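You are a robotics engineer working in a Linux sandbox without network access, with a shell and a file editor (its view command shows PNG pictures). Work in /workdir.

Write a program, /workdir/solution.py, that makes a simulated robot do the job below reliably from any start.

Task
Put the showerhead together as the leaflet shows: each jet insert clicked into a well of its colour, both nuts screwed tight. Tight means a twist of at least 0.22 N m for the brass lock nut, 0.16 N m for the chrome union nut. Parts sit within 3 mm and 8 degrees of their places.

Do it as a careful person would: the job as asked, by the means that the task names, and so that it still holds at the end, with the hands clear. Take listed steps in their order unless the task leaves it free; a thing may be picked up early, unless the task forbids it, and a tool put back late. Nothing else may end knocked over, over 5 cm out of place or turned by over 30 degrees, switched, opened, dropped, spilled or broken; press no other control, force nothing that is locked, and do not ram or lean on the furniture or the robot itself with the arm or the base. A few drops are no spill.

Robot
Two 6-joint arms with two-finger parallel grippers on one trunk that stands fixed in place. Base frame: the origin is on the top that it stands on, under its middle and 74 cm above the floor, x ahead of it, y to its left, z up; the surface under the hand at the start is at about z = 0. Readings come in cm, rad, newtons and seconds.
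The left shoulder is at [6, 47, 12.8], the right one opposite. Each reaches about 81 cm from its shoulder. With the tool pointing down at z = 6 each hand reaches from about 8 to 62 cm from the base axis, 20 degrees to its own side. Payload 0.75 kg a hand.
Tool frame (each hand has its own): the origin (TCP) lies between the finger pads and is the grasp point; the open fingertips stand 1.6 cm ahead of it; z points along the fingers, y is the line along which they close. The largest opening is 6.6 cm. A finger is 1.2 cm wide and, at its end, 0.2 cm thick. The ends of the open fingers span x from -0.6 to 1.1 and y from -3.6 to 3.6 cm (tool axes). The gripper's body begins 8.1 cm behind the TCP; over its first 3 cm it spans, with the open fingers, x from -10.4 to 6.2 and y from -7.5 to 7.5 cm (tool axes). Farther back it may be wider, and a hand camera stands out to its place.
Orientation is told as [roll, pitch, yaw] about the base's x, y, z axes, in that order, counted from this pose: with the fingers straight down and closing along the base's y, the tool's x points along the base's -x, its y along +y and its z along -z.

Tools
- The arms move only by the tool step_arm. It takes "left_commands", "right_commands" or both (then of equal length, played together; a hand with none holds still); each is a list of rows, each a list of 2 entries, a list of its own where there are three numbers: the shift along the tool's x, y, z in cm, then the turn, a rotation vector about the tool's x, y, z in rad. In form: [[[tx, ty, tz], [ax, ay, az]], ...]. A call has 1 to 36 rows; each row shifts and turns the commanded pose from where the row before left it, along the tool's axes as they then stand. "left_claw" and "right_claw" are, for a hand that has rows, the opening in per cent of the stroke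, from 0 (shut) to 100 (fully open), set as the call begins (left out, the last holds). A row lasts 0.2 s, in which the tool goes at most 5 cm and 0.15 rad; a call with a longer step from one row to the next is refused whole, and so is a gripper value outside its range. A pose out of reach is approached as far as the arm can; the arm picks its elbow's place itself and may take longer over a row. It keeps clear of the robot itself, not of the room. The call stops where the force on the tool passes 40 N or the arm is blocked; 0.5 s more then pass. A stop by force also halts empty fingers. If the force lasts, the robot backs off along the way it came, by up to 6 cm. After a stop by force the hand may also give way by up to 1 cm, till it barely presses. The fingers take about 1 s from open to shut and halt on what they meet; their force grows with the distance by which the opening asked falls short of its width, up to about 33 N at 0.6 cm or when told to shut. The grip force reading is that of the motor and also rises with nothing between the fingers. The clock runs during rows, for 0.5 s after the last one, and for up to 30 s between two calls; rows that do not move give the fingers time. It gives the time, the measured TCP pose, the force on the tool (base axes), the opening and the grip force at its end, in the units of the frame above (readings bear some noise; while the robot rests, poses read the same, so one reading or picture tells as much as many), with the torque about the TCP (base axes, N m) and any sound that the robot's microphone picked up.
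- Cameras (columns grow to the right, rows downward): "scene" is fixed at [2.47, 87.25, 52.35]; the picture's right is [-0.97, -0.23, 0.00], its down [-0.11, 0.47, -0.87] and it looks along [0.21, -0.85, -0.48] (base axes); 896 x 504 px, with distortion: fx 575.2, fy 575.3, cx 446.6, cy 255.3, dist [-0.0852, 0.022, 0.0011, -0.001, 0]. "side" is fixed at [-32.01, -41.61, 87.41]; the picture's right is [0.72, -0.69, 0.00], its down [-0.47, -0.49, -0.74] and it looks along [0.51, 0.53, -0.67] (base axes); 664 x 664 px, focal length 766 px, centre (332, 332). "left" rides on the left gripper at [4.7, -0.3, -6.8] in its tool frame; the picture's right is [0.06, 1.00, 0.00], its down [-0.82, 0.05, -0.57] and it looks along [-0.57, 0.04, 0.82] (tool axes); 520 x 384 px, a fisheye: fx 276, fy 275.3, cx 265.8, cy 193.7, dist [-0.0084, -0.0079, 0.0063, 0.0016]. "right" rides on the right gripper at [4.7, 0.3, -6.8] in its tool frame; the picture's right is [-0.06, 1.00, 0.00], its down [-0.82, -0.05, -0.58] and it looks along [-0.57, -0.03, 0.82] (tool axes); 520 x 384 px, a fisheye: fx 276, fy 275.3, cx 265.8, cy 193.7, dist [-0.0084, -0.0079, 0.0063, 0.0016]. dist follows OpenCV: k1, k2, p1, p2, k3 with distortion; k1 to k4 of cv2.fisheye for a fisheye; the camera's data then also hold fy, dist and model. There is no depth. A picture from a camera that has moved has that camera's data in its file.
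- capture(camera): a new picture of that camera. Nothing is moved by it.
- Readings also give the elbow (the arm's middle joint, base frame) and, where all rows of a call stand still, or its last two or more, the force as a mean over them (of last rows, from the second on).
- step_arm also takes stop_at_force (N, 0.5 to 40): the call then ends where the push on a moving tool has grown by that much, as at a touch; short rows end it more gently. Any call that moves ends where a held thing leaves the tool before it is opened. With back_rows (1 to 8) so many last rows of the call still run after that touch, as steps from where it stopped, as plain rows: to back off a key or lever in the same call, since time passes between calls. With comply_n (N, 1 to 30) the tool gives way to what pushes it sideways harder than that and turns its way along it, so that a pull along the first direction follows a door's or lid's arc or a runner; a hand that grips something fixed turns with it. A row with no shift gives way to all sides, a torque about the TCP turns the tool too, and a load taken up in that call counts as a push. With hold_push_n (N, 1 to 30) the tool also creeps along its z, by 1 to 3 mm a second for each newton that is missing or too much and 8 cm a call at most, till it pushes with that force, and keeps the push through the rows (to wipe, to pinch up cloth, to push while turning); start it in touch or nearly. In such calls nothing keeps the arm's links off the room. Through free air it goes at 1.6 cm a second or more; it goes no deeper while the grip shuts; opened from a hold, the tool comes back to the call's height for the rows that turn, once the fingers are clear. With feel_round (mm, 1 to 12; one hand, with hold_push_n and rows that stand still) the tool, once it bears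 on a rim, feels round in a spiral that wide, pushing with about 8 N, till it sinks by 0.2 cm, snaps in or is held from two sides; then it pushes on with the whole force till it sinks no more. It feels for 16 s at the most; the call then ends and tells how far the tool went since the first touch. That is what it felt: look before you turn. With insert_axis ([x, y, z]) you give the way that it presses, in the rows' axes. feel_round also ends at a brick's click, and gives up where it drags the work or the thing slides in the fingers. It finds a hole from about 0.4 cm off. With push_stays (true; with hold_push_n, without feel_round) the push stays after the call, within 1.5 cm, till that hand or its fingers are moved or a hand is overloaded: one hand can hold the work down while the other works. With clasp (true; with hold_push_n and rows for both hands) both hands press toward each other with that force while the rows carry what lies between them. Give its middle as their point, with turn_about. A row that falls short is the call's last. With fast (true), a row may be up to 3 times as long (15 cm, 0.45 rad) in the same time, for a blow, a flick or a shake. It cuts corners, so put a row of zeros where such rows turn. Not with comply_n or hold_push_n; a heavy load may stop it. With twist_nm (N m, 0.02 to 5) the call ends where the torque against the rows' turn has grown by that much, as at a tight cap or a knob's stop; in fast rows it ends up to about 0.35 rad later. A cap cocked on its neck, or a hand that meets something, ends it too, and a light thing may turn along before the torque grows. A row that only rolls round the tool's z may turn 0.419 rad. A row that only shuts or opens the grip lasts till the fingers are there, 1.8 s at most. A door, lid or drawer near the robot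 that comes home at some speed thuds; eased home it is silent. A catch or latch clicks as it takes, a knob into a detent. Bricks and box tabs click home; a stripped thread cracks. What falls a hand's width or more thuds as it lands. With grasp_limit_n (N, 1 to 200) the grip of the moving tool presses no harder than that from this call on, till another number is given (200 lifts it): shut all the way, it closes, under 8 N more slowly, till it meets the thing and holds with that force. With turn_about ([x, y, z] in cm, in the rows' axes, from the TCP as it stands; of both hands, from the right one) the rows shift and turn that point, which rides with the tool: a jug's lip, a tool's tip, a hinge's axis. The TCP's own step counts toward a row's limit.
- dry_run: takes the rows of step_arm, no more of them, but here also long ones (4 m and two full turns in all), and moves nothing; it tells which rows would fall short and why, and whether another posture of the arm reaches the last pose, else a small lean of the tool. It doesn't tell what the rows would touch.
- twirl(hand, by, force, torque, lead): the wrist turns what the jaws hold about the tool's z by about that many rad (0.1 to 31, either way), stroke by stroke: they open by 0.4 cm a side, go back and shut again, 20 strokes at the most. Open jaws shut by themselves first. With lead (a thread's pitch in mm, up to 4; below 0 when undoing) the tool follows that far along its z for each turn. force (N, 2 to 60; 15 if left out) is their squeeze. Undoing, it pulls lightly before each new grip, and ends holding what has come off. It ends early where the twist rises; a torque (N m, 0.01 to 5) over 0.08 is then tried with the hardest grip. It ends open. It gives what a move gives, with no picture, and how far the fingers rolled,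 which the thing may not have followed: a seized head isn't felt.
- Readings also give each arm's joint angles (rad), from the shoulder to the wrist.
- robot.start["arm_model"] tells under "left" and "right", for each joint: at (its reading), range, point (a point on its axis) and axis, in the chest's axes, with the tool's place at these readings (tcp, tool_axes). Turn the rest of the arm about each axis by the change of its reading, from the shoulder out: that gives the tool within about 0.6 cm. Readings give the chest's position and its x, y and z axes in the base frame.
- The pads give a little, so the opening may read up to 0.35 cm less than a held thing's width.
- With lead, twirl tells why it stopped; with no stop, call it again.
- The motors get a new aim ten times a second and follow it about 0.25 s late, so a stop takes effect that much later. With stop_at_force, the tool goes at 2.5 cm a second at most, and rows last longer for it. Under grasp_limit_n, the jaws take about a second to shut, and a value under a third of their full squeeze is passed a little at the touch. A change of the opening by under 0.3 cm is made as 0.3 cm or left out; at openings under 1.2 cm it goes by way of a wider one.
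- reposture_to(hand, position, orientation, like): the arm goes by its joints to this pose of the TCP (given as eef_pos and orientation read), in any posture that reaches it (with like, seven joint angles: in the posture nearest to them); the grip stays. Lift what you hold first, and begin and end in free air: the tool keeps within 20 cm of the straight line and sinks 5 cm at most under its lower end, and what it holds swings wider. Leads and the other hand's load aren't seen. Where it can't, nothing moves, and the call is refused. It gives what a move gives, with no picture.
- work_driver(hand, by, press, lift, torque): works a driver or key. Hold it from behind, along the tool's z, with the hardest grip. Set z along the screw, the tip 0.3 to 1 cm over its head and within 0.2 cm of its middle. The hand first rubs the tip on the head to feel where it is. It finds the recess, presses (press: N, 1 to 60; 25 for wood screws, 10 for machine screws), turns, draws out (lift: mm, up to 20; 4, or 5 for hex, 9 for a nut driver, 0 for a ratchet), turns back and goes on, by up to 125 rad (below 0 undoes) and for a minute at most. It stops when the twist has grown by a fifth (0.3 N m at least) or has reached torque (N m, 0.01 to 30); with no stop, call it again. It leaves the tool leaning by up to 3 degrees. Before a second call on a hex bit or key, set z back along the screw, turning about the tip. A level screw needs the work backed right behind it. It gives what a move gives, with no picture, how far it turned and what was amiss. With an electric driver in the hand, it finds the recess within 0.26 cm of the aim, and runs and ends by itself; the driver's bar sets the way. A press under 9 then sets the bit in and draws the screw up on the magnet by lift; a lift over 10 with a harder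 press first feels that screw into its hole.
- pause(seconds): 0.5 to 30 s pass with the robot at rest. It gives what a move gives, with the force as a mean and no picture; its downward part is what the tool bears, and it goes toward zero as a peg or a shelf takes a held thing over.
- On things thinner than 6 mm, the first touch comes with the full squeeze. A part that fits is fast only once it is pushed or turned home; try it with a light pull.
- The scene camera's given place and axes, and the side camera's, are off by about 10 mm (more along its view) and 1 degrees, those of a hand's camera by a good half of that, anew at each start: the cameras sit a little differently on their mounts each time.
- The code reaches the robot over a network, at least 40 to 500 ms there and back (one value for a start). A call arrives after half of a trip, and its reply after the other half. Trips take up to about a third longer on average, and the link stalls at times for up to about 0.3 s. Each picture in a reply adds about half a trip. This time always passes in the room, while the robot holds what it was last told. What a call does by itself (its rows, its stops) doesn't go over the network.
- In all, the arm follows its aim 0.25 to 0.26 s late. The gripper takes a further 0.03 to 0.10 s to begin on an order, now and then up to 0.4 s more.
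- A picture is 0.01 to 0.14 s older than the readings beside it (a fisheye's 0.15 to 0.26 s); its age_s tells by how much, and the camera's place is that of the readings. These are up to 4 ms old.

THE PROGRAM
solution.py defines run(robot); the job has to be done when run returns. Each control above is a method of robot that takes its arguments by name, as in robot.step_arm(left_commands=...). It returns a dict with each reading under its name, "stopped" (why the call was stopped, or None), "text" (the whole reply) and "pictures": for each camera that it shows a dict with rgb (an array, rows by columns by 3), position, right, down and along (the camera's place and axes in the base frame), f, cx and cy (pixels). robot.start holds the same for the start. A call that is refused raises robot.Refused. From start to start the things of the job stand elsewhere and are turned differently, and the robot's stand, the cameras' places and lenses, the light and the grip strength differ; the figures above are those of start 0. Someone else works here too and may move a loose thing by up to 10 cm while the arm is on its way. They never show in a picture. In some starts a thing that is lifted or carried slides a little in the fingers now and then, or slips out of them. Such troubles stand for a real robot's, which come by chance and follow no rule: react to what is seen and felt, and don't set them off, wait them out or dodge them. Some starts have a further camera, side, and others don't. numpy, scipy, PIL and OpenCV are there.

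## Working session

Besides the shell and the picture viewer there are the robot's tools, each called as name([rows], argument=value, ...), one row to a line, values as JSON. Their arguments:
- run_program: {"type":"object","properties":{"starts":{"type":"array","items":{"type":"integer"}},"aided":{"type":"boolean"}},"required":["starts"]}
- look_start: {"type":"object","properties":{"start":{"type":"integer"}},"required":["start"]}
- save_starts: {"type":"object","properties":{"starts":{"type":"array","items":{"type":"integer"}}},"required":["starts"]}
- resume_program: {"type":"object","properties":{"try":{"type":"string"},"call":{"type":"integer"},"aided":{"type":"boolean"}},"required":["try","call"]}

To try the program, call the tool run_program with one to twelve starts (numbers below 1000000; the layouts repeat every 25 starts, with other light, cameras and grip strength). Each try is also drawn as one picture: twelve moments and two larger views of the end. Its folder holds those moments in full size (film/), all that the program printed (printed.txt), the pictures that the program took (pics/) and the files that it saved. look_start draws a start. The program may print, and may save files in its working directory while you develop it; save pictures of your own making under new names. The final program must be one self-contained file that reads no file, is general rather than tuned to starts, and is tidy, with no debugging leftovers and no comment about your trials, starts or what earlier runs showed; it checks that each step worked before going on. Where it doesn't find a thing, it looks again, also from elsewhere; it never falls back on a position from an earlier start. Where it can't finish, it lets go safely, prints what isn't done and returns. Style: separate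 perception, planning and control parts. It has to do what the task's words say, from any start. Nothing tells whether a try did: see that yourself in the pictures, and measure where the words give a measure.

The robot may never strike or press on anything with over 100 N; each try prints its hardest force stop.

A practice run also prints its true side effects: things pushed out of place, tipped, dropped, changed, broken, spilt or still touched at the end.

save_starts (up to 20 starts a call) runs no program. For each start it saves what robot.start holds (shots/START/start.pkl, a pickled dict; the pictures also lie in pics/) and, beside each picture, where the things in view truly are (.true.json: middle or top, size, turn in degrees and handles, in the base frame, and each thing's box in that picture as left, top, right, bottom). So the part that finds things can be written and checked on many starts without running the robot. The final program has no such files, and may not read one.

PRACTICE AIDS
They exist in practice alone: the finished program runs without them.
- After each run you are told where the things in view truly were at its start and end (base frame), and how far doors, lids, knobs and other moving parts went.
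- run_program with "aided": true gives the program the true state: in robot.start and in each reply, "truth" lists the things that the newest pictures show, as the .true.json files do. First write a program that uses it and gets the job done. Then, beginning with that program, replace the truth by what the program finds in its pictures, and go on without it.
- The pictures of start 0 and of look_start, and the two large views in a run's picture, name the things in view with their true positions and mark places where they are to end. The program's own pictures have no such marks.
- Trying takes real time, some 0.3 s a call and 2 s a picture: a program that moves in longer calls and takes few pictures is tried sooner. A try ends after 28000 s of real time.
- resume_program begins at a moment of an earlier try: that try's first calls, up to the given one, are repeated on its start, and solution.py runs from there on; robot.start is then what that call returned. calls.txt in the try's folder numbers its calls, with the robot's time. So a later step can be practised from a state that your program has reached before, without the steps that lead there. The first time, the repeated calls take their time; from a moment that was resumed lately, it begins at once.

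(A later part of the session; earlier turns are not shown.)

run_program(starts=[26,27,28,29,32,36,37,38,39,43,46,47], aided=true)

```text
start 26: the program ran to its end; ended at 107 s after 45 calls; force stops 0; side effects: none; picture: runs/015_start26/film.png
truly, at the start (base frame, cm): spreader disc middle [38.6, 39.5, 1.8], turned -59.0 degrees; back shell middle [39.2, -11.5, 3.3], turned -90.0 degrees; rubber washer middle [41.5, 22.5, 2.1], turned -90.0 degrees; red strainer middle [7.7, 23.9, 0.7], turned -35.0 degrees; brass swivel middle [28.8, 46.7, 1.1], turned 8.0 degrees; orange jet insert middle [14.1, 2.9, 1.0], turned 118.0 degrees; green jet insert middle [28.0, -2.5, 1.9], turned -90.0 degrees; orange jet insert middle [18.4, -1.9, 1.4], turned -167.0 degrees; green jet insert middle [21.6, -19.2, 1.9], turned -70.0 degrees; orange jet insert middle [20.8, 14.4, 1.9], turned -24.0 degrees; green jet insert middle [20.7, 9.6, 1.9], turned 164.0 degrees; brass lock nut middle [26.3, 35.9, 2.2], turned 174.0 degrees; chrome union nut middle [23.4, 23.5, 2.5], turned -178.0 degrees; face plate middle [33.1, 10.0, 4.6], turned -90.0 degrees; blue work board middle [33.0, 10.0, 1.1], turned -90.0 degrees; orange t-shirt middle [35.6, 61.8, 3.2], its own corners (two of the hem, then the upper outer ends) [[36.0, 53.9, 0.1], [35.2, 61.1, 0.1], [45.4, 66.7, 0.1], [27.9, 56.3, 0.1]], the middle of its top edge [37.9, 70.2, 0.5], 20% lying open
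truly, at the end (base frame, cm): spreader disc middle [38.6, 39.5, 1.8], turned -59.0 degrees; back shell middle [39.2, -11.5, 3.3], turned -90.0 degrees; rubber washer middle [41.5, 22.5, 2.1], turned -90.0 degrees; red strainer middle [7.7, 23.9, 0.7], turned -35.0 degrees; brass swivel middle [28.8, 46.7, 1.1], turned 8.0 degrees; orange jet insert middle [14.1, 2.9, 1.0], turned 118.0 degrees; green jet insert middle [28.0, -2.5, 1.9], turned -90.0 degrees; orange jet insert middle [18.4, -1.9, 1.4], turned -167.0 degrees; green jet insert middle [21.6, -19.2, 1.9], turned -70.0 degrees; orange jet insert middle [20.8, 14.4, 1.9], turned -24.0 degrees; green jet insert middle [20.7, 9.6, 1.9], turned 164.0 degrees; brass lock nut middle [26.3, 35.9, 2.2], turned 174.0 degrees; chrome union nut middle [23.4, 23.5, 2.5], turned -178.0 degrees; orange t-shirt middle [35.6, 61.8, 3.2], its own corners (two of the hem, then the upper outer ends) [[36.0, 53.9, 0.1], [35.2, 61.1, 0.1], [45.4, 66.7, 0.1], [27.9, 56.3, 0.1]], the middle of its top edge [37.9, 70.2, 0.5], 20% lying open; face plate middle [33.1, 10.0, 4.6], turned -90.0 degrees; blue work board middle [33.0, 10.0, 1.1], turned -90.0 degrees

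start 27: the program ran to its end; ended at 0 s after 0 calls; force stops 0; side effects: none; picture: runs/015_start27/film.png
truly, at the start (base frame, cm): spreader disc middle [39.0, 32.5, 1.8], turned -90.0 degrees; back shell middle [39.2, -11.5, 3.3], turned -90.0 degrees; rubber washer middle [41.5, 22.5, 2.1], turned -90.0 degrees; red strainer middle [15.4, 22.7, 0.7], turned -1.0 degrees; brass swivel middle [27.5, 30.8, 3.1], turned -2.0 degrees; orange jet insert middle [18.5, 1.1, 1.4], turned 86.0 degrees; green jet insert middle [23.0, -19.3, 1.9], turned 143.0 degrees; orange jet insert middle [17.8, 6.3, 1.2], turned -90.0 degrees; green jet insert middle [20.3, 16.3, 1.9], turned -31.0 degrees; orange jet insert middle [31.0, -22.1, 1.4], turned -151.0 degrees; green jet insert middle [28.8, -2.9, 1.9], turned 134.0 degrees; brass lock nut middle [29.2, 22.8, 2.2], turned 117.0 degrees; chrome union nut middle [22.1, 39.5, 2.5], turned -134.0 degrees; face plate middle [33.1, 10.0, 4.6], turned -90.0 degrees; blue work board middle [33.0, 10.0, 1.1], turned -90.0 degrees; orange t-shirt middle [35.6, 61.8, 3.2], its own corners (two of the hem, then the upper outer ends) [[36.0, 53.9, 0.1], [35.2, 61.1, 0.1], [45.4, 66.7, 0.1], [27.9, 56.3, 0.1]], the middle of its top edge [37.9, 70.2, 0.5], 20% lying open
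truly, at the end (base frame, cm): spreader disc middle [39.0, 32.5, 1.8], turned -90.0 degrees; back shell middle [39.2, -11.5, 3.3], turned -90.0 degrees; rubber washer middle [41.5, 22.5, 2.1], turned -90.0 degrees; red strainer middle [15.4, 22.7, 0.7], turned -1.0 degrees; brass swivel middle [27.5, 30.8, 3.1], turned -2.0 degrees; orange jet insert middle [18.5, 1.1, 1.4], turned 86.0 degrees; green jet insert middle [23.0, -19.3, 1.9], turned 143.0 degrees; orange jet insert middle [17.8, 6.3, 1.2], turned -90.0 degrees; green jet insert middle [20.3, 16.3, 1.9], turned -31.0 degrees; orange jet insert middle [31.0, -22.1, 1.4], turned -151.0 degrees; green jet insert middle [28.8, -2.9, 1.9], turned 134.0 degrees; brass lock nut middle [29.2, 22.8, 2.2], turned 117.0 degrees; chrome union nut middle [22.1, 39.5, 2.5], turned -134.0 degrees; face plate middle [33.1, 10.0, 4.6], turned -90.0 degrees; blue work board middle [33.0, 10.0, 1.1], turned -90.0 degrees; orange t-shirt middle [35.6, 61.8, 3.2], its own corners (two of the hem, then the upper outer ends) [[36.0, 53.9, 0.1], [35.2, 61.1, 0.1], [45.4, 66.7, 0.1], [27.9, 56.3, 0.1]], the middle of its top edge [37.9, 70.2, 0.5], 20% lying open
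.py", line 10, in main
    go(R,parking_pose(R.model))
    ~~^^^^^^^^^^^^^^^^^^^^^^^^^
  File "solution.py", line 9, in go
    ok=a.move(*r,rest=1);print(a.side,g[:3,3],len(r),ok,difference(g,a.pose)[:3],a.reply['time_s'])
TypeError: sol.Arm.move() argument after * must be an iterable, not NoneType

start 28: the program ran to its end; ended at 110 s after 45 calls; force stops 0; side effects: none; picture: runs/015_start28/film.png
truly, at the start (base frame, cm): spreader disc middle [37.1, 32.8, 1.8], turned 4.0 degrees; back shell middle [41.4, -10.5, 3.3], turned -91.0 degrees; rubber washer middle [41.5, 22.5, 2.1], turned -90.0 degrees; red strainer middle [20.3, 39.3, 1.6], turned -47.0 degrees; brass swivel middle [16.2, 25.7, 2.2], turned 143.0 degrees; orange jet insert middle [13.0, -4.1, 1.0], turned 107.0 degrees; green jet insert middle [28.1, -6.4, 1.9], turned -67.0 degrees; orange jet insert middle [16.8, 5.6, 1.2], turned -87.0 degrees; green jet insert middle [16.8, -18.8, 1.2], turned -87.0 degrees; orange jet insert middle [30.7, -22.1, 1.4], turned 173.0 degrees; green jet insert middle [27.7, -17.1, 1.9], turned 76.0 degrees; brass lock nut middle [24.7, 26.1, 2.2], turned 13.0 degrees; chrome union nut middle [26.5, 33.0, 2.5], turned -116.0 degrees; face plate middle [33.1, 10.0, 4.6], turned -90.0 degrees; blue work board middle [33.0, 10.0, 1.1], turned -90.0 degrees; orange t-shirt middle [35.6, 61.8, 3.2], its own corners (two of the hem, then the upper outer ends) [[36.0, 53.9, 0.1], [35.2, 61.1, 0.1], [45.4, 66.7, 0.1], [27.9, 56.3, 0.1]], the middle of its top edge [37.9, 70.2, 0.5], 20% lying open
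truly, at the end (base frame, cm): spreader disc middle [37.1, 32.8, 1.8], turned 4.0 degrees; back shell middle [41.4, -10.5, 3.3], turned -91.0 degrees; rubber washer middle [41.5, 22.5, 2.1], turned -90.0 degrees; red strainer middle [20.3, 39.3, 1.6], turned -47.0 degrees; brass swivel middle [16.2, 25.7, 2.2], turned 143.0 degrees; orange jet insert middle [13.0, -4.1, 1.0], turned 107.0 degrees; green jet insert middle [28.1, -6.4, 1.9], turned -67.0 degrees; orange jet insert middle [16.8, 5.6, 1.2], turned -87.0 degrees; green jet insert middle [16.8, -18.8, 1.2], turned -87.0 degrees; orange jet insert middle [30.7, -22.1, 1.4], turned 173.0 degrees; green jet insert middle [27.7, -17.1, 1.9], turned 76.0 degrees; brass lock nut middle [24.7, 26.1, 2.2], turned 13.0 degrees; chrome union nut middle [26.5, 33.0, 2.5], turned -116.0 degrees; orange t-shirt middle [35.6, 61.8, 3.2], its own corners (two of the hem, then the upper outer ends) [[36.0, 53.9, 0.1], [35.2, 61.1, 0.1], [45.4, 66.7, 0.1], [27.9, 56.3, 0.1]], the middle of its top edge [37.9, 70.2, 0.5], 20% lying open; face plate middle [33.1, 10.0, 4.6], turned -90.0 degrees; blue work board middle [33.0, 10.0, 1.1], turned -90.0 degrees

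start 29: the program ran to its end; ended at 79 s after 30 calls; force stops 0; side effects: none; picture: runs/015_start29/film.png
truly, at the start (base frame, cm): spreader disc middle [39.4, 38.2, 1.8], turned -112.0 degrees; back shell middle [39.2, -11.5, 3.3], turned -90.0 degrees; rubber washer middle [41.5, 22.5, 2.1], turned -90.0 degrees; red strainer middle [26.4, 29.5, 1.6], turned -112.0 degrees; brass swivel middle [13.3, 35.8, 1.1], turned -82.0 degrees; orange jet insert middle [8.0, 4.8, 1.0], turned -172.0 degrees; green jet insert middle [30.9, -22.2, 1.3], turned -115.0 degrees; orange jet insert middle [18.3, -9.2, 1.3], turned 147.0 degrees; green jet insert middle [28.4, -12.0, 1.9], turned 89.0 degrees; orange jet insert middle [27.0, -4.3, 1.9], turned -114.0 degrees; green jet insert middle [25.3, -15.8, 1.9], turned -90.0 degrees; brass lock nut middle [20.0, 29.7, 2.2], turned -130.0 degrees; chrome union nut middle [12.7, 26.3, 1.6], turned -106.0 degrees; face plate middle [33.1, 10.0, 4.6], turned -90.0 degrees; blue work board middle [33.0, 10.0, 1.1], turned -90.0 degrees; orange t-shirt middle [35.6, 61.8, 3.2], its own corners (two of the hem, then the upper outer ends) [[36.0, 53.9, 0.1], [35.2, 61.1, 0.1], [45.4, 66.7, 0.1], [27.9, 56.3, 0.1]], the middle of its top edge [37.9, 70.2, 0.5], 20% lying open
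truly, at the end (base frame, cm): spreader disc middle [39.4, 38.2, 1.8], turned -112.0 degrees; back shell middle [39.2, -11.5, 3.3], turned -90.0 degrees; rubber washer middle [41.5, 22.5, 2.1], turned -90.0 degrees; red strainer middle [26.4, 29.5, 1.6], turned -112.0 degrees; brass swivel middle [13.3, 35.8, 1.1], turned -82.0 degrees; orange jet insert middle [8.0, 4.8, 1.0], turned -172.0 degrees; green jet insert middle [30.9, -22.2, 1.3], turned -115.0 degrees; orange jet insert middle [18.3, -9.2, 1.3], turned 147.0 degrees; green jet insert middle [28.4, -12.0, 1.9], turned 89.0 degrees; orange jet insert middle [27.0, -4.3, 1.9], turned -114.0 degrees; green jet insert middle [25.3, -15.8, 1.9], turned -90.0 degrees; brass lock nut middle [20.0, 29.7, 2.2], turned -130.0 degrees; chrome union nut middle [12.7, 26.3, 1.6], turned -106.0 degrees; face plate middle [33.1, 10.0, 4.6], turned -90.0 degrees; blue work board middle [33.0, 10.0, 1.1], turned -90.0 degrees; orange t-shirt middle [35.6, 61.8, 3.2], its own corners (two of the hem, then the upper outer ends) [[36.0, 53.9, 0.1], [35.2, 61.1, 0.1], [45.4, 66.7, 0.1], [27.9, 56.3, 0.1]], the middle of its top edge [37.9, 70.2, 0.5], 20% lying open
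in main
    go(a,viewpoint(a.model,c,*w));v=a.look()
    ~~^^^^^^^^^^^^^^^^^^^^^^^^^^^
  File "solution.py", line 9, in go
    ok=a.move(*r,rest=1);print(a.side,g[:3,3],len(r),ok,difference(g,a.pose)[:3],a.reply['time_s'])
TypeError: sol.Arm.move() argument after * must be an iterable, not NoneType

start 32: the program ran to its end; ended at 4 s after 1 calls; force stops 0; side effects: none; picture: runs/015_start32/film.png
truly, at the start (base frame, cm): spreader disc middle [42.1, 40.7, 1.8], turned 6.0 degrees; back shell middle [39.2, -11.5, 3.3], turned -90.0 degrees; rubber washer middle [41.5, 22.5, 2.1], turned -90.0 degrees; red strainer middle [11.0, 20.3, 0.7], turned 66.0 degrees; brass swivel middle [13.7, 23.8, 1.1], turned -92.0 degrees; orange jet insert middle [11.9, 5.2, 1.0], turned 84.0 degrees; green jet insert middle [22.3, 11.4, 1.9], turned 80.0 degrees; orange jet insert middle [15.7, -6.8, 1.0], turned 135.0 degrees; green jet insert middle [21.4, -19.0, 1.9], turned 91.0 degrees; orange jet insert middle [16.9, -14.5, 1.2], turned -91.0 degrees; green jet insert middle [26.5, -1.7, 1.9], turned 42.0 degrees; brass lock nut middle [20.7, 45.8, 1.3], turned 141.0 degrees; chrome union nut middle [20.8, 35.4, 2.5], turned -29.0 degrees; face plate middle [33.1, 10.0, 4.6], turned -90.0 degrees; blue work board middle [33.0, 10.0, 1.1], turned -90.0 degrees; orange t-shirt middle [35.6, 61.8, 3.2], its own corners (two of the hem, then the upper outer ends) [[36.0, 53.9, 0.1], [35.2, 61.1, 0.1], [45.4, 66.7, 0.1], [27.9, 56.3, 0.1]], the middle of its top edge [37.9, 70.2, 0.5], 20% lying open
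truly, at the end (base frame, cm): spreader disc middle [42.1, 40.7, 1.8], turned 6.0 degrees; back shell middle [39.2, -11.5, 3.3], turned -90.0 degrees; rubber washer middle [41.5, 22.5, 2.1], turned -90.0 degrees; red strainer middle [11.0, 20.3, 0.7], turned 66.0 degrees; brass swivel middle [13.7, 23.8, 1.1], turned -92.0 degrees; orange jet insert middle [11.9, 5.2, 1.0], turned 84.0 degrees; green jet insert middle [22.3, 11.4, 1.9], turned 80.0 degrees; orange jet insert middle [15.7, -6.8, 1.0], turned 135.0 degrees; green jet insert middle [21.4, -19.0, 1.9], turned 91.0 degrees; orange jet insert middle [16.9, -14.5, 1.2], turned -91.0 degrees; green jet insert middle [26.5, -1.7, 1.9], turned 42.0 degrees; brass lock nut middle [20.7, 45.8, 1.3], turned 141.0 degrees; chrome union nut middle [20.8, 35.4, 2.5], turned -29.0 degrees; face plate middle [33.1, 10.0, 4.6], turned -90.0 degrees; blue work board middle [33.0, 10.0, 1.1], turned -90.0 degrees; orange t-shirt middle [35.6, 61.8, 3.2], its own corners (two of the hem, then the upper outer ends) [[36.0, 53.9, 0.1], [35.2, 61.1, 0.1], [45.4, 66.7, 0.1], [27.9, 56.3, 0.1]], the middle of its top edge [37.9, 70.2, 0.5], 20% lying open
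in main
    go(a,viewpoint(a.model,c,*w));v=a.look()
    ~~^^^^^^^^^^^^^^^^^^^^^^^^^^^
  File "solution.py", line 9, in go
    ok=a.move(*r,rest=1);print(a.side,g[:3,3],len(r),ok,difference(g,a.pose)[:3],a.reply['time_s'])
TypeError: sol.Arm.move() argument after * must be an iterable, not NoneType

start 36: the program ran to its end; ended at 4 s after 1 calls; force stops 0; side effects: none; picture: runs/015_start36/film.png
truly, at the start (base frame, cm): spreader disc middle [43.4, 39.4, 1.8], turned 95.0 degrees; back shell middle [39.2, -11.5, 3.3], turned -90.0 degrees; rubber washer middle [41.5, 22.5, 2.1], turned -90.0 degrees; red strainer middle [23.7, 41.6, 1.2], turned -35.0 degrees; brass swivel middle [28.4, 35.8, 3.1], turned -139.0 degrees; orange jet insert middle [12.6, 5.9, 1.0], turned -23.0 degrees; green jet insert middle [31.8, -1.0, 1.9], turned -100.0 degrees; orange jet insert middle [14.5, -4.5, 1.0], turned 109.0 degrees; green jet insert middle [24.2, -14.3, 1.9], turned -83.0 degrees; orange jet insert middle [23.8, -20.1, 1.9], turned -80.0 degrees; green jet insert middle [29.2, -11.3, 1.9], turned 170.0 degrees; brass lock nut middle [9.7, 24.0, 1.3], turned -177.0 degrees; chrome union nut middle [25.4, 21.5, 2.5], turned 75.0 degrees; orange t-shirt middle [35.6, 61.8, 3.2], its own corners (two of the hem, then the upper outer ends) [[36.0, 53.9, 0.1], [35.2, 61.1, 0.1], [45.4, 66.7, 0.1], [27.9, 56.3, 0.1]], the middle of its top edge [37.9, 70.2, 0.5], 20% lying open
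truly, at the end (base frame, cm): spreader disc middle [43.4, 39.4, 1.8], turned 95.0 degrees; back shell middle [39.2, -11.5, 3.3], turned -90.0 degrees; rubber washer middle [41.5, 22.5, 2.1], turned -90.0 degrees; red strainer middle [23.7, 41.6, 1.2], turned -35.0 degrees; brass swivel middle [28.4, 35.8, 3.1], turned -139.0 degrees; orange jet insert middle [12.6, 5.9, 1.0], turned -23.0 degrees; green jet insert middle [31.8, -1.0, 1.9], turned -100.0 degrees; orange jet insert middle [14.5, -4.5, 1.0], turned 109.0 degrees; green jet insert middle [24.2, -14.3, 1.9], turned -83.0 degrees; orange jet insert middle [23.8, -20.1, 1.9], turned -80.0 degrees; green jet insert middle [29.2, -11.3, 1.9], turned 170.0 degrees; brass lock nut middle [9.7, 24.0, 1.3], turned -177.0 degrees; chrome union nut middle [25.4, 21.5, 2.5], turned 75.0 degrees; orange t-shirt middle [35.6, 61.8, 3.2], its own corners (two of the hem, then the upper outer ends) [[36.0, 53.9, 0.1], [35.2, 61.1, 0.1], [45.4, 66.7, 0.1], [27.9, 56.3, 0.1]], the middle of its top edge [37.9, 70.2, 0.5], 20% lying open
in main
    go(a,viewpoint(a.model,c,*w));v=a.look()
    ~~^^^^^^^^^^^^^^^^^^^^^^^^^^^
  File "solution.py", line 9, in go
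    ok=a.move(*r,rest=1);print(a.side,g[:3,3],len(r),ok,difference(g,a.pose)[:3],a.reply['time_s'])
TypeError: sol.Arm.move() argument after * must be an iterable, not NoneType

start 37: the program ran to its end; ended at 108 s after 45 calls; force stops 0; side effects: none; picture: runs/015_start37/film.png
truly, at the start (base frame, cm): spreader disc middle [40.4, 41.3, 1.8], turned 80.0 degrees; back shell middle [39.2, -11.5, 3.3], turned -90.0 degrees; rubber washer middle [41.5, 22.5, 2.1], turned -90.0 degrees; red strainer middle [18.5, 27.3, 1.1], turned -161.0 degrees; brass swivel middle [15.0, 37.5, 1.1], turned 62.0 degrees; orange jet insert middle [11.5, -3.7, 1.0], turned 0.0 degrees; green jet insert middle [29.5, -0.8, 1.9], turned 135.0 degrees; orange jet insert middle [10.6, 5.4, 1.0], turned 154.0 degrees; green jet insert middle [28.0, -17.0, 1.9], turned 6.0 degrees; orange jet insert middle [27.6, -8.1, 1.9], turned -91.0 degrees; green jet insert middle [20.3, -19.0, 1.9], turned -148.0 degrees; brass lock nut middle [26.9, 42.3, 1.8], turned 104.0 degrees; chrome union nut middle [23.0, 21.3, 2.5], turned -69.0 degrees; orange t-shirt middle [35.6, 61.8, 3.2], its own corners (two of the hem, then the upper outer ends) [[36.0, 53.9, 0.1], [35.2, 61.1, 0.1], [45.4, 66.7, 0.1], [27.9, 56.3, 0.1]], the middle of its top edge [37.9, 70.2, 0.5], 20% lying open; face plate middle [33.1, 10.0, 4.6], turned -90.0 degrees; blue work board middle [33.0, 10.0, 1.1], turned -90.0 degrees
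truly, at the end (base frame, cm): spreader disc middle [40.4, 41.3, 1.8], turned 80.0 degrees; back shell middle [39.2, -11.5, 3.3], turned -90.0 degrees; rubber washer middle [41.5, 22.5, 2.1], turned -90.0 degrees; red strainer middle [18.5, 27.3, 1.1], turned -161.0 degrees; brass swivel middle [15.0, 37.5, 1.1], turned 62.0 degrees; orange jet insert middle [11.5, -3.7, 1.0], turned 0.0 degrees; green jet insert middle [29.5, -0.8, 1.9], turned 135.0 degrees; orange jet insert middle [10.6, 5.4, 1.0], turned 154.0 degrees; green jet insert middle [28.0, -17.0, 1.9], turned 6.0 degrees; orange jet insert middle [27.6, -8.1, 1.9], turned -91.0 degrees; green jet insert middle [20.3, -19.0, 1.9], turned -148.0 degrees; brass lock nut middle [26.9, 42.3, 1.8], turned 104.0 degrees; chrome union nut middle [23.0, 21.3, 2.5], turned -69.0 degrees; orange t-shirt middle [35.6, 61.8, 3.2], its own corners (two of the hem, then the upper outer ends) [[36.0, 53.9, 0.1], [35.2, 61.1, 0.1], [45.4, 66.7, 0.1], [27.9, 56.3, 0.1]], the middle of its top edge [37.9, 70.2, 0.5], 20% lying open; face plate middle [33.1, 10.0, 4.6], turned -90.0 degrees; blue work board middle [33.0, 10.0, 1.1], turned -90.0 degrees

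start 38: the program ran to its end; ended at 4 s after 1 calls; force stops 0; side effects: none; picture: runs/015_start38/film.png
truly, at the start (base frame, cm): spreader disc middle [39.0, 32.5, 1.8], turned -90.0 degrees; back shell middle [39.2, -11.5, 3.3], turned -90.0 degrees; rubber washer middle [41.5, 22.5, 2.1], turned -90.0 degrees; red strainer middle [25.1, 35.9, 1.6], turned -102.0 degrees; brass swivel middle [27.7, 40.9, 3.1], turned 100.0 degrees; orange jet insert middle [11.8, -9.6, 1.0], turned 16.0 degrees; green jet insert middle [21.5, -19.0, 1.9], turned 47.0 degrees; orange jet insert middle [18.4, -6.2, 1.4], turned 171.0 degrees; green jet insert middle [17.2, 10.6, 1.2], turned 92.0 degrees; orange jet insert middle [30.4, -23.9, 1.2], turned -178.0 degrees; green jet insert middle [22.0, 14.8, 1.9], turned -91.0 degrees; brass lock nut middle [19.6, 28.1, 2.2], turned 71.0 degrees; chrome union nut middle [17.8, 34.3, 2.1], turned 108.0 degrees; face plate middle [33.1, 10.0, 4.6], turned -90.0 degrees; blue work board middle [33.0, 10.0, 1.1], turned -90.0 degrees; showerhead leaflet middle [59.6, 4.1, 13.3], turned -94.0 degrees
truly, at the end (base frame, cm): spreader disc middle [39.0, 32.5, 1.8], turned -90.0 degrees; back shell middle [39.2, -11.5, 3.3], turned -90.0 degrees; rubber washer middle [41.5, 22.5, 2.1], turned -90.0 degrees; red strainer middle [25.1, 35.9, 1.6], turned -102.0 degrees; brass swivel middle [27.7, 40.9, 3.1], turned 100.0 degrees; orange jet insert middle [11.8, -9.6, 1.0], turned 16.0 degrees; green jet insert middle [21.5, -19.0, 1.9], turned 47.0 degrees; orange jet insert middle [18.4, -6.2, 1.4], turned 171.0 degrees; green jet insert middle [17.2, 10.6, 1.2], turned 92.0 degrees; orange jet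 insert middle [30.4, -23.9, 1.2], turned -178.0 degrees; green jet insert middle [22.0, 14.8, 1.9], turned -91.0 degrees; brass lock nut middle [19.6, 28.1, 2.2], turned 71.0 degrees; chrome union nut middle [17.8, 34.3, 2.1], turned 108.0 degrees; face plate middle [33.1, 10.0, 4.6], turned -90.0 degrees; blue work board middle [33.0, 10.0, 1.1], turned -90.0 degrees; showerhead leaflet middle [59.6, 4.1, 13.3], turned -94.0 degrees
in main
    go(a,viewpoint(a.model,c,*w));v=a.look()
    ~~^^^^^^^^^^^^^^^^^^^^^^^^^^^
  File "solution.py", line 9, in go
    ok=a.move(*r,rest=1);print(a.side,g[:3,3],len(r),ok,difference(g,a.pose)[:3],a.reply['time_s'])
TypeError: sol.Arm.move() argument after * must be an iterable, not NoneType

start 39: the program ran to its end; ended at 4 s after 1 calls; force stops 0; side effects: none; picture: runs/015_start39/film.png
truly, at the start (base frame, cm): spreader disc middle [42.4, 39.4, 1.8], turned -97.0 degrees; back shell middle [39.2, -11.5, 3.3], turned -90.0 degrees; rubber washer middle [41.5, 22.5, 2.1], turned -90.0 degrees; red strainer middle [15.1, 21.5, 0.7], turned -21.0 degrees; brass swivel middle [27.1, 32.0, 3.1], turned 90.0 degrees; orange jet insert middle [10.7, -7.5, 1.0], turned 91.0 degrees; green jet insert middle [27.3, -7.9, 1.9], turned -118.0 degrees; orange jet insert middle [13.5, -2.9, 1.0], turned -43.0 degrees; green jet insert middle [28.3, -22.3, 1.3], turned 29.0 degrees; orange jet insert middle [19.9, -20.4, 1.9], turned 150.0 degrees; green jet insert middle [28.0, -14.5, 1.9], turned -90.0 degrees; brass lock nut middle [23.7, 42.5, 1.8], turned 133.0 degrees; chrome union nut middle [12.8, 32.0, 1.6], turned -153.0 degrees; face plate middle [33.1, 10.0, 4.6], turned -90.0 degrees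; blue work board middle [33.0, 10.0, 1.1], turned -90.0 degrees; orange t-shirt middle [35.6, 61.8, 3.2], its own corners (two of the hem, then the upper outer ends) [[36.0, 53.9, 0.1], [35.2, 61.1, 0.1], [45.4, 66.7, 0.1], [27.9, 56.3, 0.1]], the middle of its top edge [37.9, 70.2, 0.5], 20% lying open
truly, at the end (base frame, cm): spreader disc middle [42.4, 39.4, 1.8], turned -97.0 degrees; back shell middle [39.2, -11.5, 3.3], turned -90.0 degrees; rubber washer middle [41.5, 22.5, 2.1], turned -90.0 degrees; red strainer middle [15.1, 21.5, 0.7], turned -21.0 degrees; brass swivel middle [27.1, 32.0, 3.1], turned 90.0 degrees; orange jet insert middle [10.7, -7.5, 1.0], turned 91.0 degrees; green jet insert middle [27.3, -7.9, 1.9], turned -118.0 degrees; orange jet insert middle [13.5, -2.9, 1.0], turned -43.0 degrees; green jet insert middle [28.3, -22.3, 1.3], turned 29.0 degrees; orange jet insert middle [19.9, -20.4, 1.9], turned 150.0 degrees; green jet insert middle [28.0, -14.5, 1.9], turned -90.0 degrees; brass lock nut middle [23.7, 42.5, 1.8], turned 133.0 degrees; chrome union nut middle [12.8, 32.0, 1.6], turned -153.0 degrees; face plate middle [33.1, 10.0, 4.6], turned -90.0 degrees; blue work board middle [33.0, 10.0, 1.1], turned -90.0 degrees; orange t-shirt middle [35.6, 61.8, 3.2], its own corners (two of the hem, then the upper outer ends) [[36.0, 53.9, 0.1], [35.2, 61.1, 0.1], [45.4, 66.7, 0.1], [27.9, 56.3, 0.1]], the middle of its top edge [37.9, 70.2, 0.5], 20% lying open
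in main
    go(a,viewpoint(a.model,c,*w));v=a.look()
    ~~^^^^^^^^^^^^^^^^^^^^^^^^^^^
  File "solution.py", line 9, in go
    ok=a.move(*r,rest=1);print(a.side,g[:3,3],len(r),ok,difference(g,a.pose)[:3],a.reply['time_s'])
TypeError: sol.Arm.move() argument after * must be an iterable, not NoneType

start 43: the program ran to its end; ended at 80 s after 30 calls; force stops 0; side effects: none; picture: runs/015_start43/film.png
truly, at the start (base frame, cm): spreader disc middle [39.5, 41.4, 1.7], turned -39.0 degrees; back shell middle [39.2, -11.5, 3.3], turned -90.0 degrees; rubber washer middle [41.5, 22.5, 2.1], turned -90.0 degrees; red strainer middle [20.5, 20.2, 1.6], turned -150.0 degrees; brass swivel middle [12.9, 34.7, 1.1], turned 126.0 degrees; orange jet insert middle [10.0, 5.5, 1.0], turned -142.0 degrees; green jet insert middle [16.9, -23.4, 1.2], turned 178.0 degrees; orange jet insert middle [12.8, -0.3, 1.0], turned -60.0 degrees; green jet insert middle [20.0, 15.7, 1.9], turned 169.0 degrees; orange jet insert middle [20.7, -14.6, 1.9], turned 69.0 degrees; green jet insert middle [26.6, -19.6, 1.9], turned 48.0 degrees; brass lock nut middle [20.0, 28.0, 2.2], turned 151.0 degrees; chrome union nut middle [9.4, 23.9, 1.6], turned -50.0 degrees; face plate middle [33.1, 10.0, 4.6], turned -90.0 degrees; blue work board middle [33.0, 10.0, 1.1], turned -90.0 degrees; showerhead leaflet middle [60.6, 2.6, 13.3], turned -93.0 degrees
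truly, at the end (base frame, cm): spreader disc middle [39.5, 41.4, 1.7], turned -39.0 degrees; back shell middle [39.2, -11.5, 3.3], turned -90.0 degrees; rubber washer middle [41.5, 22.5, 2.1], turned -90.0 degrees; red strainer middle [20.5, 20.2, 1.6], turned -150.0 degrees; brass swivel middle [12.9, 34.7, 1.1], turned 126.0 degrees; orange jet insert middle [10.0, 5.5, 1.0], turned -142.0 degrees; green jet insert middle [16.9, -23.4, 1.2], turned 178.0 degrees; orange jet insert middle [12.8, -0.3, 1.0], turned -60.0 degrees; green jet insert middle [20.0, 15.7, 1.9], turned 169.0 degrees; orange jet insert middle [20.7, -14.6, 1.9], turned 69.0 degrees; green jet insert middle [26.6, -19.6, 1.9], turned 48.0 degrees; brass lock nut middle [20.0, 28.0, 2.2], turned 151.0 degrees; chrome union nut middle [9.4, 23.9, 1.6], turned -50.0 degrees; face plate middle [33.1, 10.0, 4.6], turned -90.0 degrees; blue work board middle [33.0, 10.0, 1.1], turned -90.0 degrees; orange t-shirt middle [35.6, 61.8, 3.2], its own corners (two of the hem, then the upper outer ends) [[36.0, 53.9, 0.1], [35.2, 61.1, 0.1], [45.4, 66.7, 0.1], [27.9, 56.3, 0.1]], the middle of its top edge [37.9, 70.2, 0.5], 20% lying open
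in main
    go(a,viewpoint(a.model,c,*w));v=a.look()
    ~~^^^^^^^^^^^^^^^^^^^^^^^^^^^
  File "solution.py", line 9, in go
    ok=a.move(*r,rest=1);print(a.side,g[:3,3],len(r),ok,difference(g,a.pose)[:3],a.reply['time_s'])
TypeError: sol.Arm.move() argument after * must be an iterable, not NoneType

start 46: the program ran to its end; ended at 108 s after 45 calls; force stops 0; side effects: none; picture: runs/015_start46/film.png
truly, at the start (base frame, cm): spreader disc middle [37.7, 36.6, 1.8], turned -144.0 degrees; back shell middle [39.2, -11.5, 3.3], turned -90.0 degrees; rubber washer middle [41.5, 22.5, 2.1], turned -90.0 degrees; red strainer middle [23.8, 20.0, 1.6], turned 103.0 degrees; brass swivel middle [5.1, 22.2, 2.2], turned 51.0 degrees; orange jet insert middle [14.2, 7.7, 1.0], turned 159.0 degrees; green jet insert middle [28.6, -13.5, 1.9], turned 51.0 degrees; orange jet insert middle [17.7, 3.9, 1.2], turned -89.0 degrees; green jet insert middle [18.5, 16.4, 1.4], turned 40.0 degrees; orange jet insert middle [22.5, -20.8, 1.9], turned 116.0 degrees; green jet insert middle [29.2, -18.9, 1.9], turned 60.0 degrees; brass lock nut middle [19.8, 35.0, 2.2], turned 104.0 degrees; chrome union nut middle [24.0, 26.6, 2.5], turned 92.0 degrees; face plate middle [33.1, 10.0, 4.6], turned -90.0 degrees; blue work board middle [33.0, 10.0, 1.1], turned -90.0 degrees; showerhead leaflet middle [60.3, 13.3, 13.3], turned -90.0 degrees
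truly, at the end (base frame, cm): spreader disc middle [37.7, 36.6, 1.8], turned -144.0 degrees; back shell middle [39.2, -11.5, 3.3], turned -90.0 degrees; rubber washer middle [41.5, 22.5, 2.1], turned -90.0 degrees; red strainer middle [23.8, 20.0, 1.6], turned 103.0 degrees; brass swivel middle [5.1, 22.2, 2.2], turned 51.0 degrees; orange jet insert middle [14.2, 7.7, 1.0], turned 159.0 degrees; green jet insert middle [28.6, -13.5, 1.9], turned 51.0 degrees; orange jet insert middle [17.7, 3.9, 1.2], turned -89.0 degrees; green jet insert middle [18.5, 16.4, 1.4], turned 40.0 degrees; orange jet insert middle [22.5, -20.8, 1.9], turned 116.0 degrees; green jet insert middle [29.2, -18.9, 1.9], turned 60.0 degrees; brass lock nut middle [19.8, 35.0, 2.2], turned 104.0 degrees; chrome union nut middle [24.0, 26.6, 2.5], turned 92.0 degrees; orange t-shirt middle [35.6, 61.8, 3.2], its own corners (two of the hem, then the upper outer ends) [[36.0, 53.9, 0.1], [35.2, 61.1, 0.1], [45.4, 66.7, 0.1], [27.9, 56.3, 0.1]], the middle of its top edge [37.9, 70.2, 0.5], 20% lying open; face plate middle [33.1, 10.0, 4.6], turned -90.0 degrees; blue work board middle [33.0, 10.0, 1.1], turned -90.0 degrees

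start 47: the program ran to its end; ended at 81 s after 34 calls; force stops 0; side effects: none; picture: runs/015_start47/film.png
truly, at the start (base frame, cm): spreader disc middle [40.8, 36.8, 1.8], turned 3.0 degrees; back shell middle [39.2, -11.5, 3.3], turned -90.0 degrees; rubber washer middle [41.5, 22.5, 2.1], turned -90.0 degrees; red strainer middle [11.8, 23.9, 0.7], turned -162.0 degrees; brass swivel middle [13.3, 30.7, 2.2], turned -128.0 degrees; orange jet insert middle [20.1, -7.7, 1.9], turned 101.0 degrees; green jet insert middle [23.0, -16.1, 1.9], turned 94.0 degrees; orange jet insert middle [15.4, -7.7, 1.0], turned -121.0 degrees; green jet insert middle [18.4, 11.6, 1.4], turned 80.0 degrees; orange jet insert middle [28.8, -16.3, 1.9], turned -115.0 degrees; green jet insert middle [23.4, -20.2, 1.9], turned -125.0 degrees; brass lock nut middle [30.2, 22.4, 2.2], turned 93.0 degrees; chrome union nut middle [24.6, 42.0, 2.2], turned 84.0 degrees; orange t-shirt middle [35.6, 61.8, 3.2], its own corners (two of the hem, then the upper outer ends) [[36.0, 53.9, 0.1], [35.2, 61.1, 0.1], [45.4, 66.7, 0.1], [27.9, 56.3, 0.1]], the middle of its top edge [37.9, 70.2, 0.5], 20% lying open; face plate middle [33.1, 10.0, 4.6], turned -90.0 degrees
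truly, at the end (base frame, cm): spreader disc middle [40.8, 36.8, 1.8], turned 3.0 degrees; back shell middle [39.2, -11.5, 3.3], turned -90.0 degrees; rubber washer middle [41.5, 22.5, 2.1], turned -90.0 degrees; red strainer middle [11.8, 23.9, 0.7], turned -162.0 degrees; brass swivel middle [13.3, 30.7, 2.2], turned -128.0 degrees; orange jet insert middle [20.1, -7.7, 1.9], turned 101.0 degrees; green jet insert middle [23.0, -16.1, 1.9], turned 94.0 degrees; orange jet insert middle [15.4, -7.7, 1.0], turned -121.0 degrees; green jet insert middle [18.4, 11.6, 1.4], turned 80.0 degrees; orange jet insert middle [28.8, -16.3, 1.9], turned -115.0 degrees; green jet insert middle [23.4, -20.2, 1.9], turned -125.0 degrees; brass lock nut middle [30.2, 22.4, 2.2], turned 93.0 degrees; chrome union nut middle [24.6, 42.0, 2.2], turned 84.0 degrees; face plate middle [33.1, 10.0, 4.6], turned -90.0 degrees; blue work board middle [33.0, 10.0, 1.1], turned -90.0 degrees; orange t-shirt middle [35.6, 61.8, 3.2], its own corners (two of the hem, then the upper outer ends) [[36.0, 53.9, 0.1], [35.2, 61.1, 0.1], [45.4, 66.7, 0.1], [27.9, 56.3, 0.1]], the middle of its top edge [37.9, 70.2, 0.5], 20% lying open
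ose,(x,y,1)),26));a.look()
    ~~^^^^^^^^^^^^^^^^^^^^^^^^^^^^^^^^^^^^^^^^^^^^^^^^^^^^^
  File "solution.py", line 9, in go
    ok=a.move(*r,rest=1);print(a.side,g[:3,3],len(r),ok,difference(g,a.pose)[:3],a.reply['time_s'])
TypeError: sol.Arm.move() argument after * must be an iterable, not NoneType
```

```bash
cd /workdir; for d in runs/015*; do echo $d $(tail -n 4 $d/out.txt | cut -c1-150); done; cat runs/015_start27/out.txt | cut -c1-120
```

```text
runs/015_start26 right [ 14.26 -13.01 19.12] 3 True [0.04 0.09 0.17] 101.2 right [ 30.01 -47. 24. ] 3 True [ 0.16 -0.13 -0.67] 106.8 [0.33 0.31 0.39 0.55 0.41 0.4 0.45 0.3 0.38 0.48 0.31 0.47] real 107 cpu 6
runs/015_start27 File "solution.py", line 9, in go ok=a.move(*r,rest=1);print(a.side,g[:3,3],len(r),ok,difference(g,a.pose)[:3],a.reply['time_s']) TypeError: sol.Arm.move() argument after G.pkl NOTES.md __pycache__ build.py cal0.py cal1.py dev.py ex.py ex2.py geo.py mont.py pics pnp0.py prof.py rec.py runs shots show.py sol.py solution.py src srv0.py srv1.py start0 t_cal.py t_cov.py t_f2.py t_fing.py t_lens.py t_prof.py t_srv.py v must be an iterable, not NoneType real 0 cpu 0
runs/015_start28 right [ 14.36 -12.98 19.21] 3 True [ 0.1 0.11 -0.09] 104.0 right [ 30. -46.98 24. ] 3 True [ 0.26 -0.12 -0.54] 109.6 [0.73 0.76 0.77 1.07 0.49 0.65 0.75 0.51 0.37 0.69 0.64 0.34] real 110 cpu 7
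runs/015_start29 File "solution.py", line 9, in go ok=a.move(*r,rest=1);print(a.side,g[:3,3],len(r),ok,difference(g,a.pose)[:3],a.reply['time_s']) TypeError: sol.Arm.move() argument after G.pkl NOTES.md __pycache__ build.py cal0.py cal1.py dev.py ex.py ex2.py geo.py mont.py pics pnp0.py prof.py rec.py runs shots show.py sol.py solution.py src srv0.py srv1.py start0 t_cal.py t_cov.py t_f2.py t_fing.py t_lens.py t_prof.py t_srv.py v must be an iterable, not NoneType real 77 cpu 5
runs/015_start32 File "solution.py", line 9, in go ok=a.move(*r,rest=1);print(a.side,g[:3,3],len(r),ok,difference(g,a.pose)[:3],a.reply['time_s']) TypeError: sol.Arm.move() argument after G.pkl NOTES.md __pycache__ build.py cal0.py cal1.py dev.py ex.py ex2.py geo.py mont.py pics pnp0.py prof.py rec.py runs shots show.py sol.py solution.py src srv0.py srv1.py start0 t_cal.py t_cov.py t_f2.py t_fing.py t_lens.py t_prof.py t_srv.py v must be an iterable, not NoneType real 3 cpu 0
runs/015_start36 File "solution.py", line 9, in go ok=a.move(*r,rest=1);print(a.side,g[:3,3],len(r),ok,difference(g,a.pose)[:3],a.reply['time_s']) TypeError: sol.Arm.move() argument after G.pkl NOTES.md __pycache__ build.py cal0.py cal1.py dev.py ex.py ex2.py geo.py mont.py pics pnp0.py prof.py rec.py runs shots show.py sol.py solution.py src srv0.py srv1.py start0 t_cal.py t_cov.py t_f2.py t_fing.py t_lens.py t_prof.py t_srv.py v must be an iterable, not NoneType real 3 cpu 0
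runs/015_start37 right [ 14.54 -12.88 19.06] 3 True [-0.03 -0.01 0.39] 102.0 right [ 29.99 -47.01 24. ] 3 True [ 0.1 -0.14 -0.56] 107.6 [0.48 0.52 0.97 0.56 0.65 0.45 0.46 0.23 0.25 0.38 0.25 0.24] real 110 cpu 7
runs/015_start38 File "solution.py", line 9, in go ok=a.move(*r,rest=1);print(a.side,g[:3,3],len(r),ok,difference(g,a.pose)[:3],a.reply['time_s']) TypeError: sol.Arm.move() argument after G.pkl NOTES.md __pycache__ build.py cal0.py cal1.py dev.py ex.py ex2.py geo.py mont.py pics pnp0.py prof.py rec.py runs shots show.py sol.py solution.py src srv0.py srv1.py start0 t_cal.py t_cov.py t_f2.py t_fing.py t_lens.py t_prof.py t_srv.py v must be an iterable, not NoneType real 4 cpu 0
runs/015_start39 File "solution.py", line 9, in go ok=a.move(*r,rest=1);print(a.side,g[:3,3],len(r),ok,difference(g,a.pose)[:3],a.reply['time_s']) TypeError: sol.Arm.move() argument after G.pkl NOTES.md __pycache__ build.py cal0.py cal1.py dev.py ex.py ex2.py geo.py mont.py pics pnp0.py prof.py rec.py runs shots show.py sol.py solution.py src srv0.py srv1.py start0 t_cal.py t_cov.py t_f2.py t_fing.py t_lens.py t_prof.py t_srv.py v must be an iterable, not NoneType real 4 cpu 0
runs/015_start43 File "solution.py", line 9, in go ok=a.move(*r,rest=1);print(a.side,g[:3,3],len(r),ok,difference(g,a.pose)[:3],a.reply['time_s']) TypeError: sol.Arm.move() argument after G.pkl NOTES.md __pycache__ build.py cal0.py cal1.py dev.py ex.py ex2.py geo.py mont.py pics pnp0.py prof.py rec.py runs shots show.py sol.py solution.py src srv0.py srv1.py start0 t_cal.py t_cov.py t_f2.py t_fing.py t_lens.py t_prof.py t_srv.py v must be an iterable, not NoneType real 80 cpu 4
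runs/015_start46 right [ 14.11 -13.1 19.13] 3 True [0.12 0.01 0.09] 102.6 right [ 30. -47.01 24. ] 3 True [ 0.05 0.14 -0.01] 108.2 [0.78 1.06 0.56 0.7 0.6 0.79 0.79 1.3 0.95 1.1 0.43 2.68] real 110 cpu 7
runs/015_start47 File "solution.py", line 9, in go ok=a.move(*r,rest=1);print(a.side,g[:3,3],len(r),ok,difference(g,a.pose)[:3],a.reply['time_s']) TypeError: sol.Arm.move() argument after G.pkl NOTES.md __pycache__ build.py cal0.py cal1.py dev.py ex.py ex2.py geo.py mont.py pics pnp0.py prof.py rec.py runs shots show.py sol.py solution.py src srv0.py srv1.py start0 t_cal.py t_cov.py t_f2.py t_fing.py t_lens.py t_prof.py t_srv.py v must be an iterable, not NoneType real 81 cpu 6
Traceback (most recent call last):
  File "/workdir/rec.py", line 46, in run
    try: fn(Rec(robot))
         ~~^^^^^^^^^^^^
  File "solution.py", line 10, in main
    go(R,parking_pose(R.model))
    ~~^^^^^^^^^^^^^^^^^^^^^^^^^
  File "solution.py", line 9, in go
    ok=a.move(*r,rest=1);print(a.side,g[:3,3],len(r),ok,difference(g,a.pose)[:3],a.reply['time_s'])
TypeError: sol.Arm.move() argument after * must be an iterable, not NoneType
real 0 cpu 0
```

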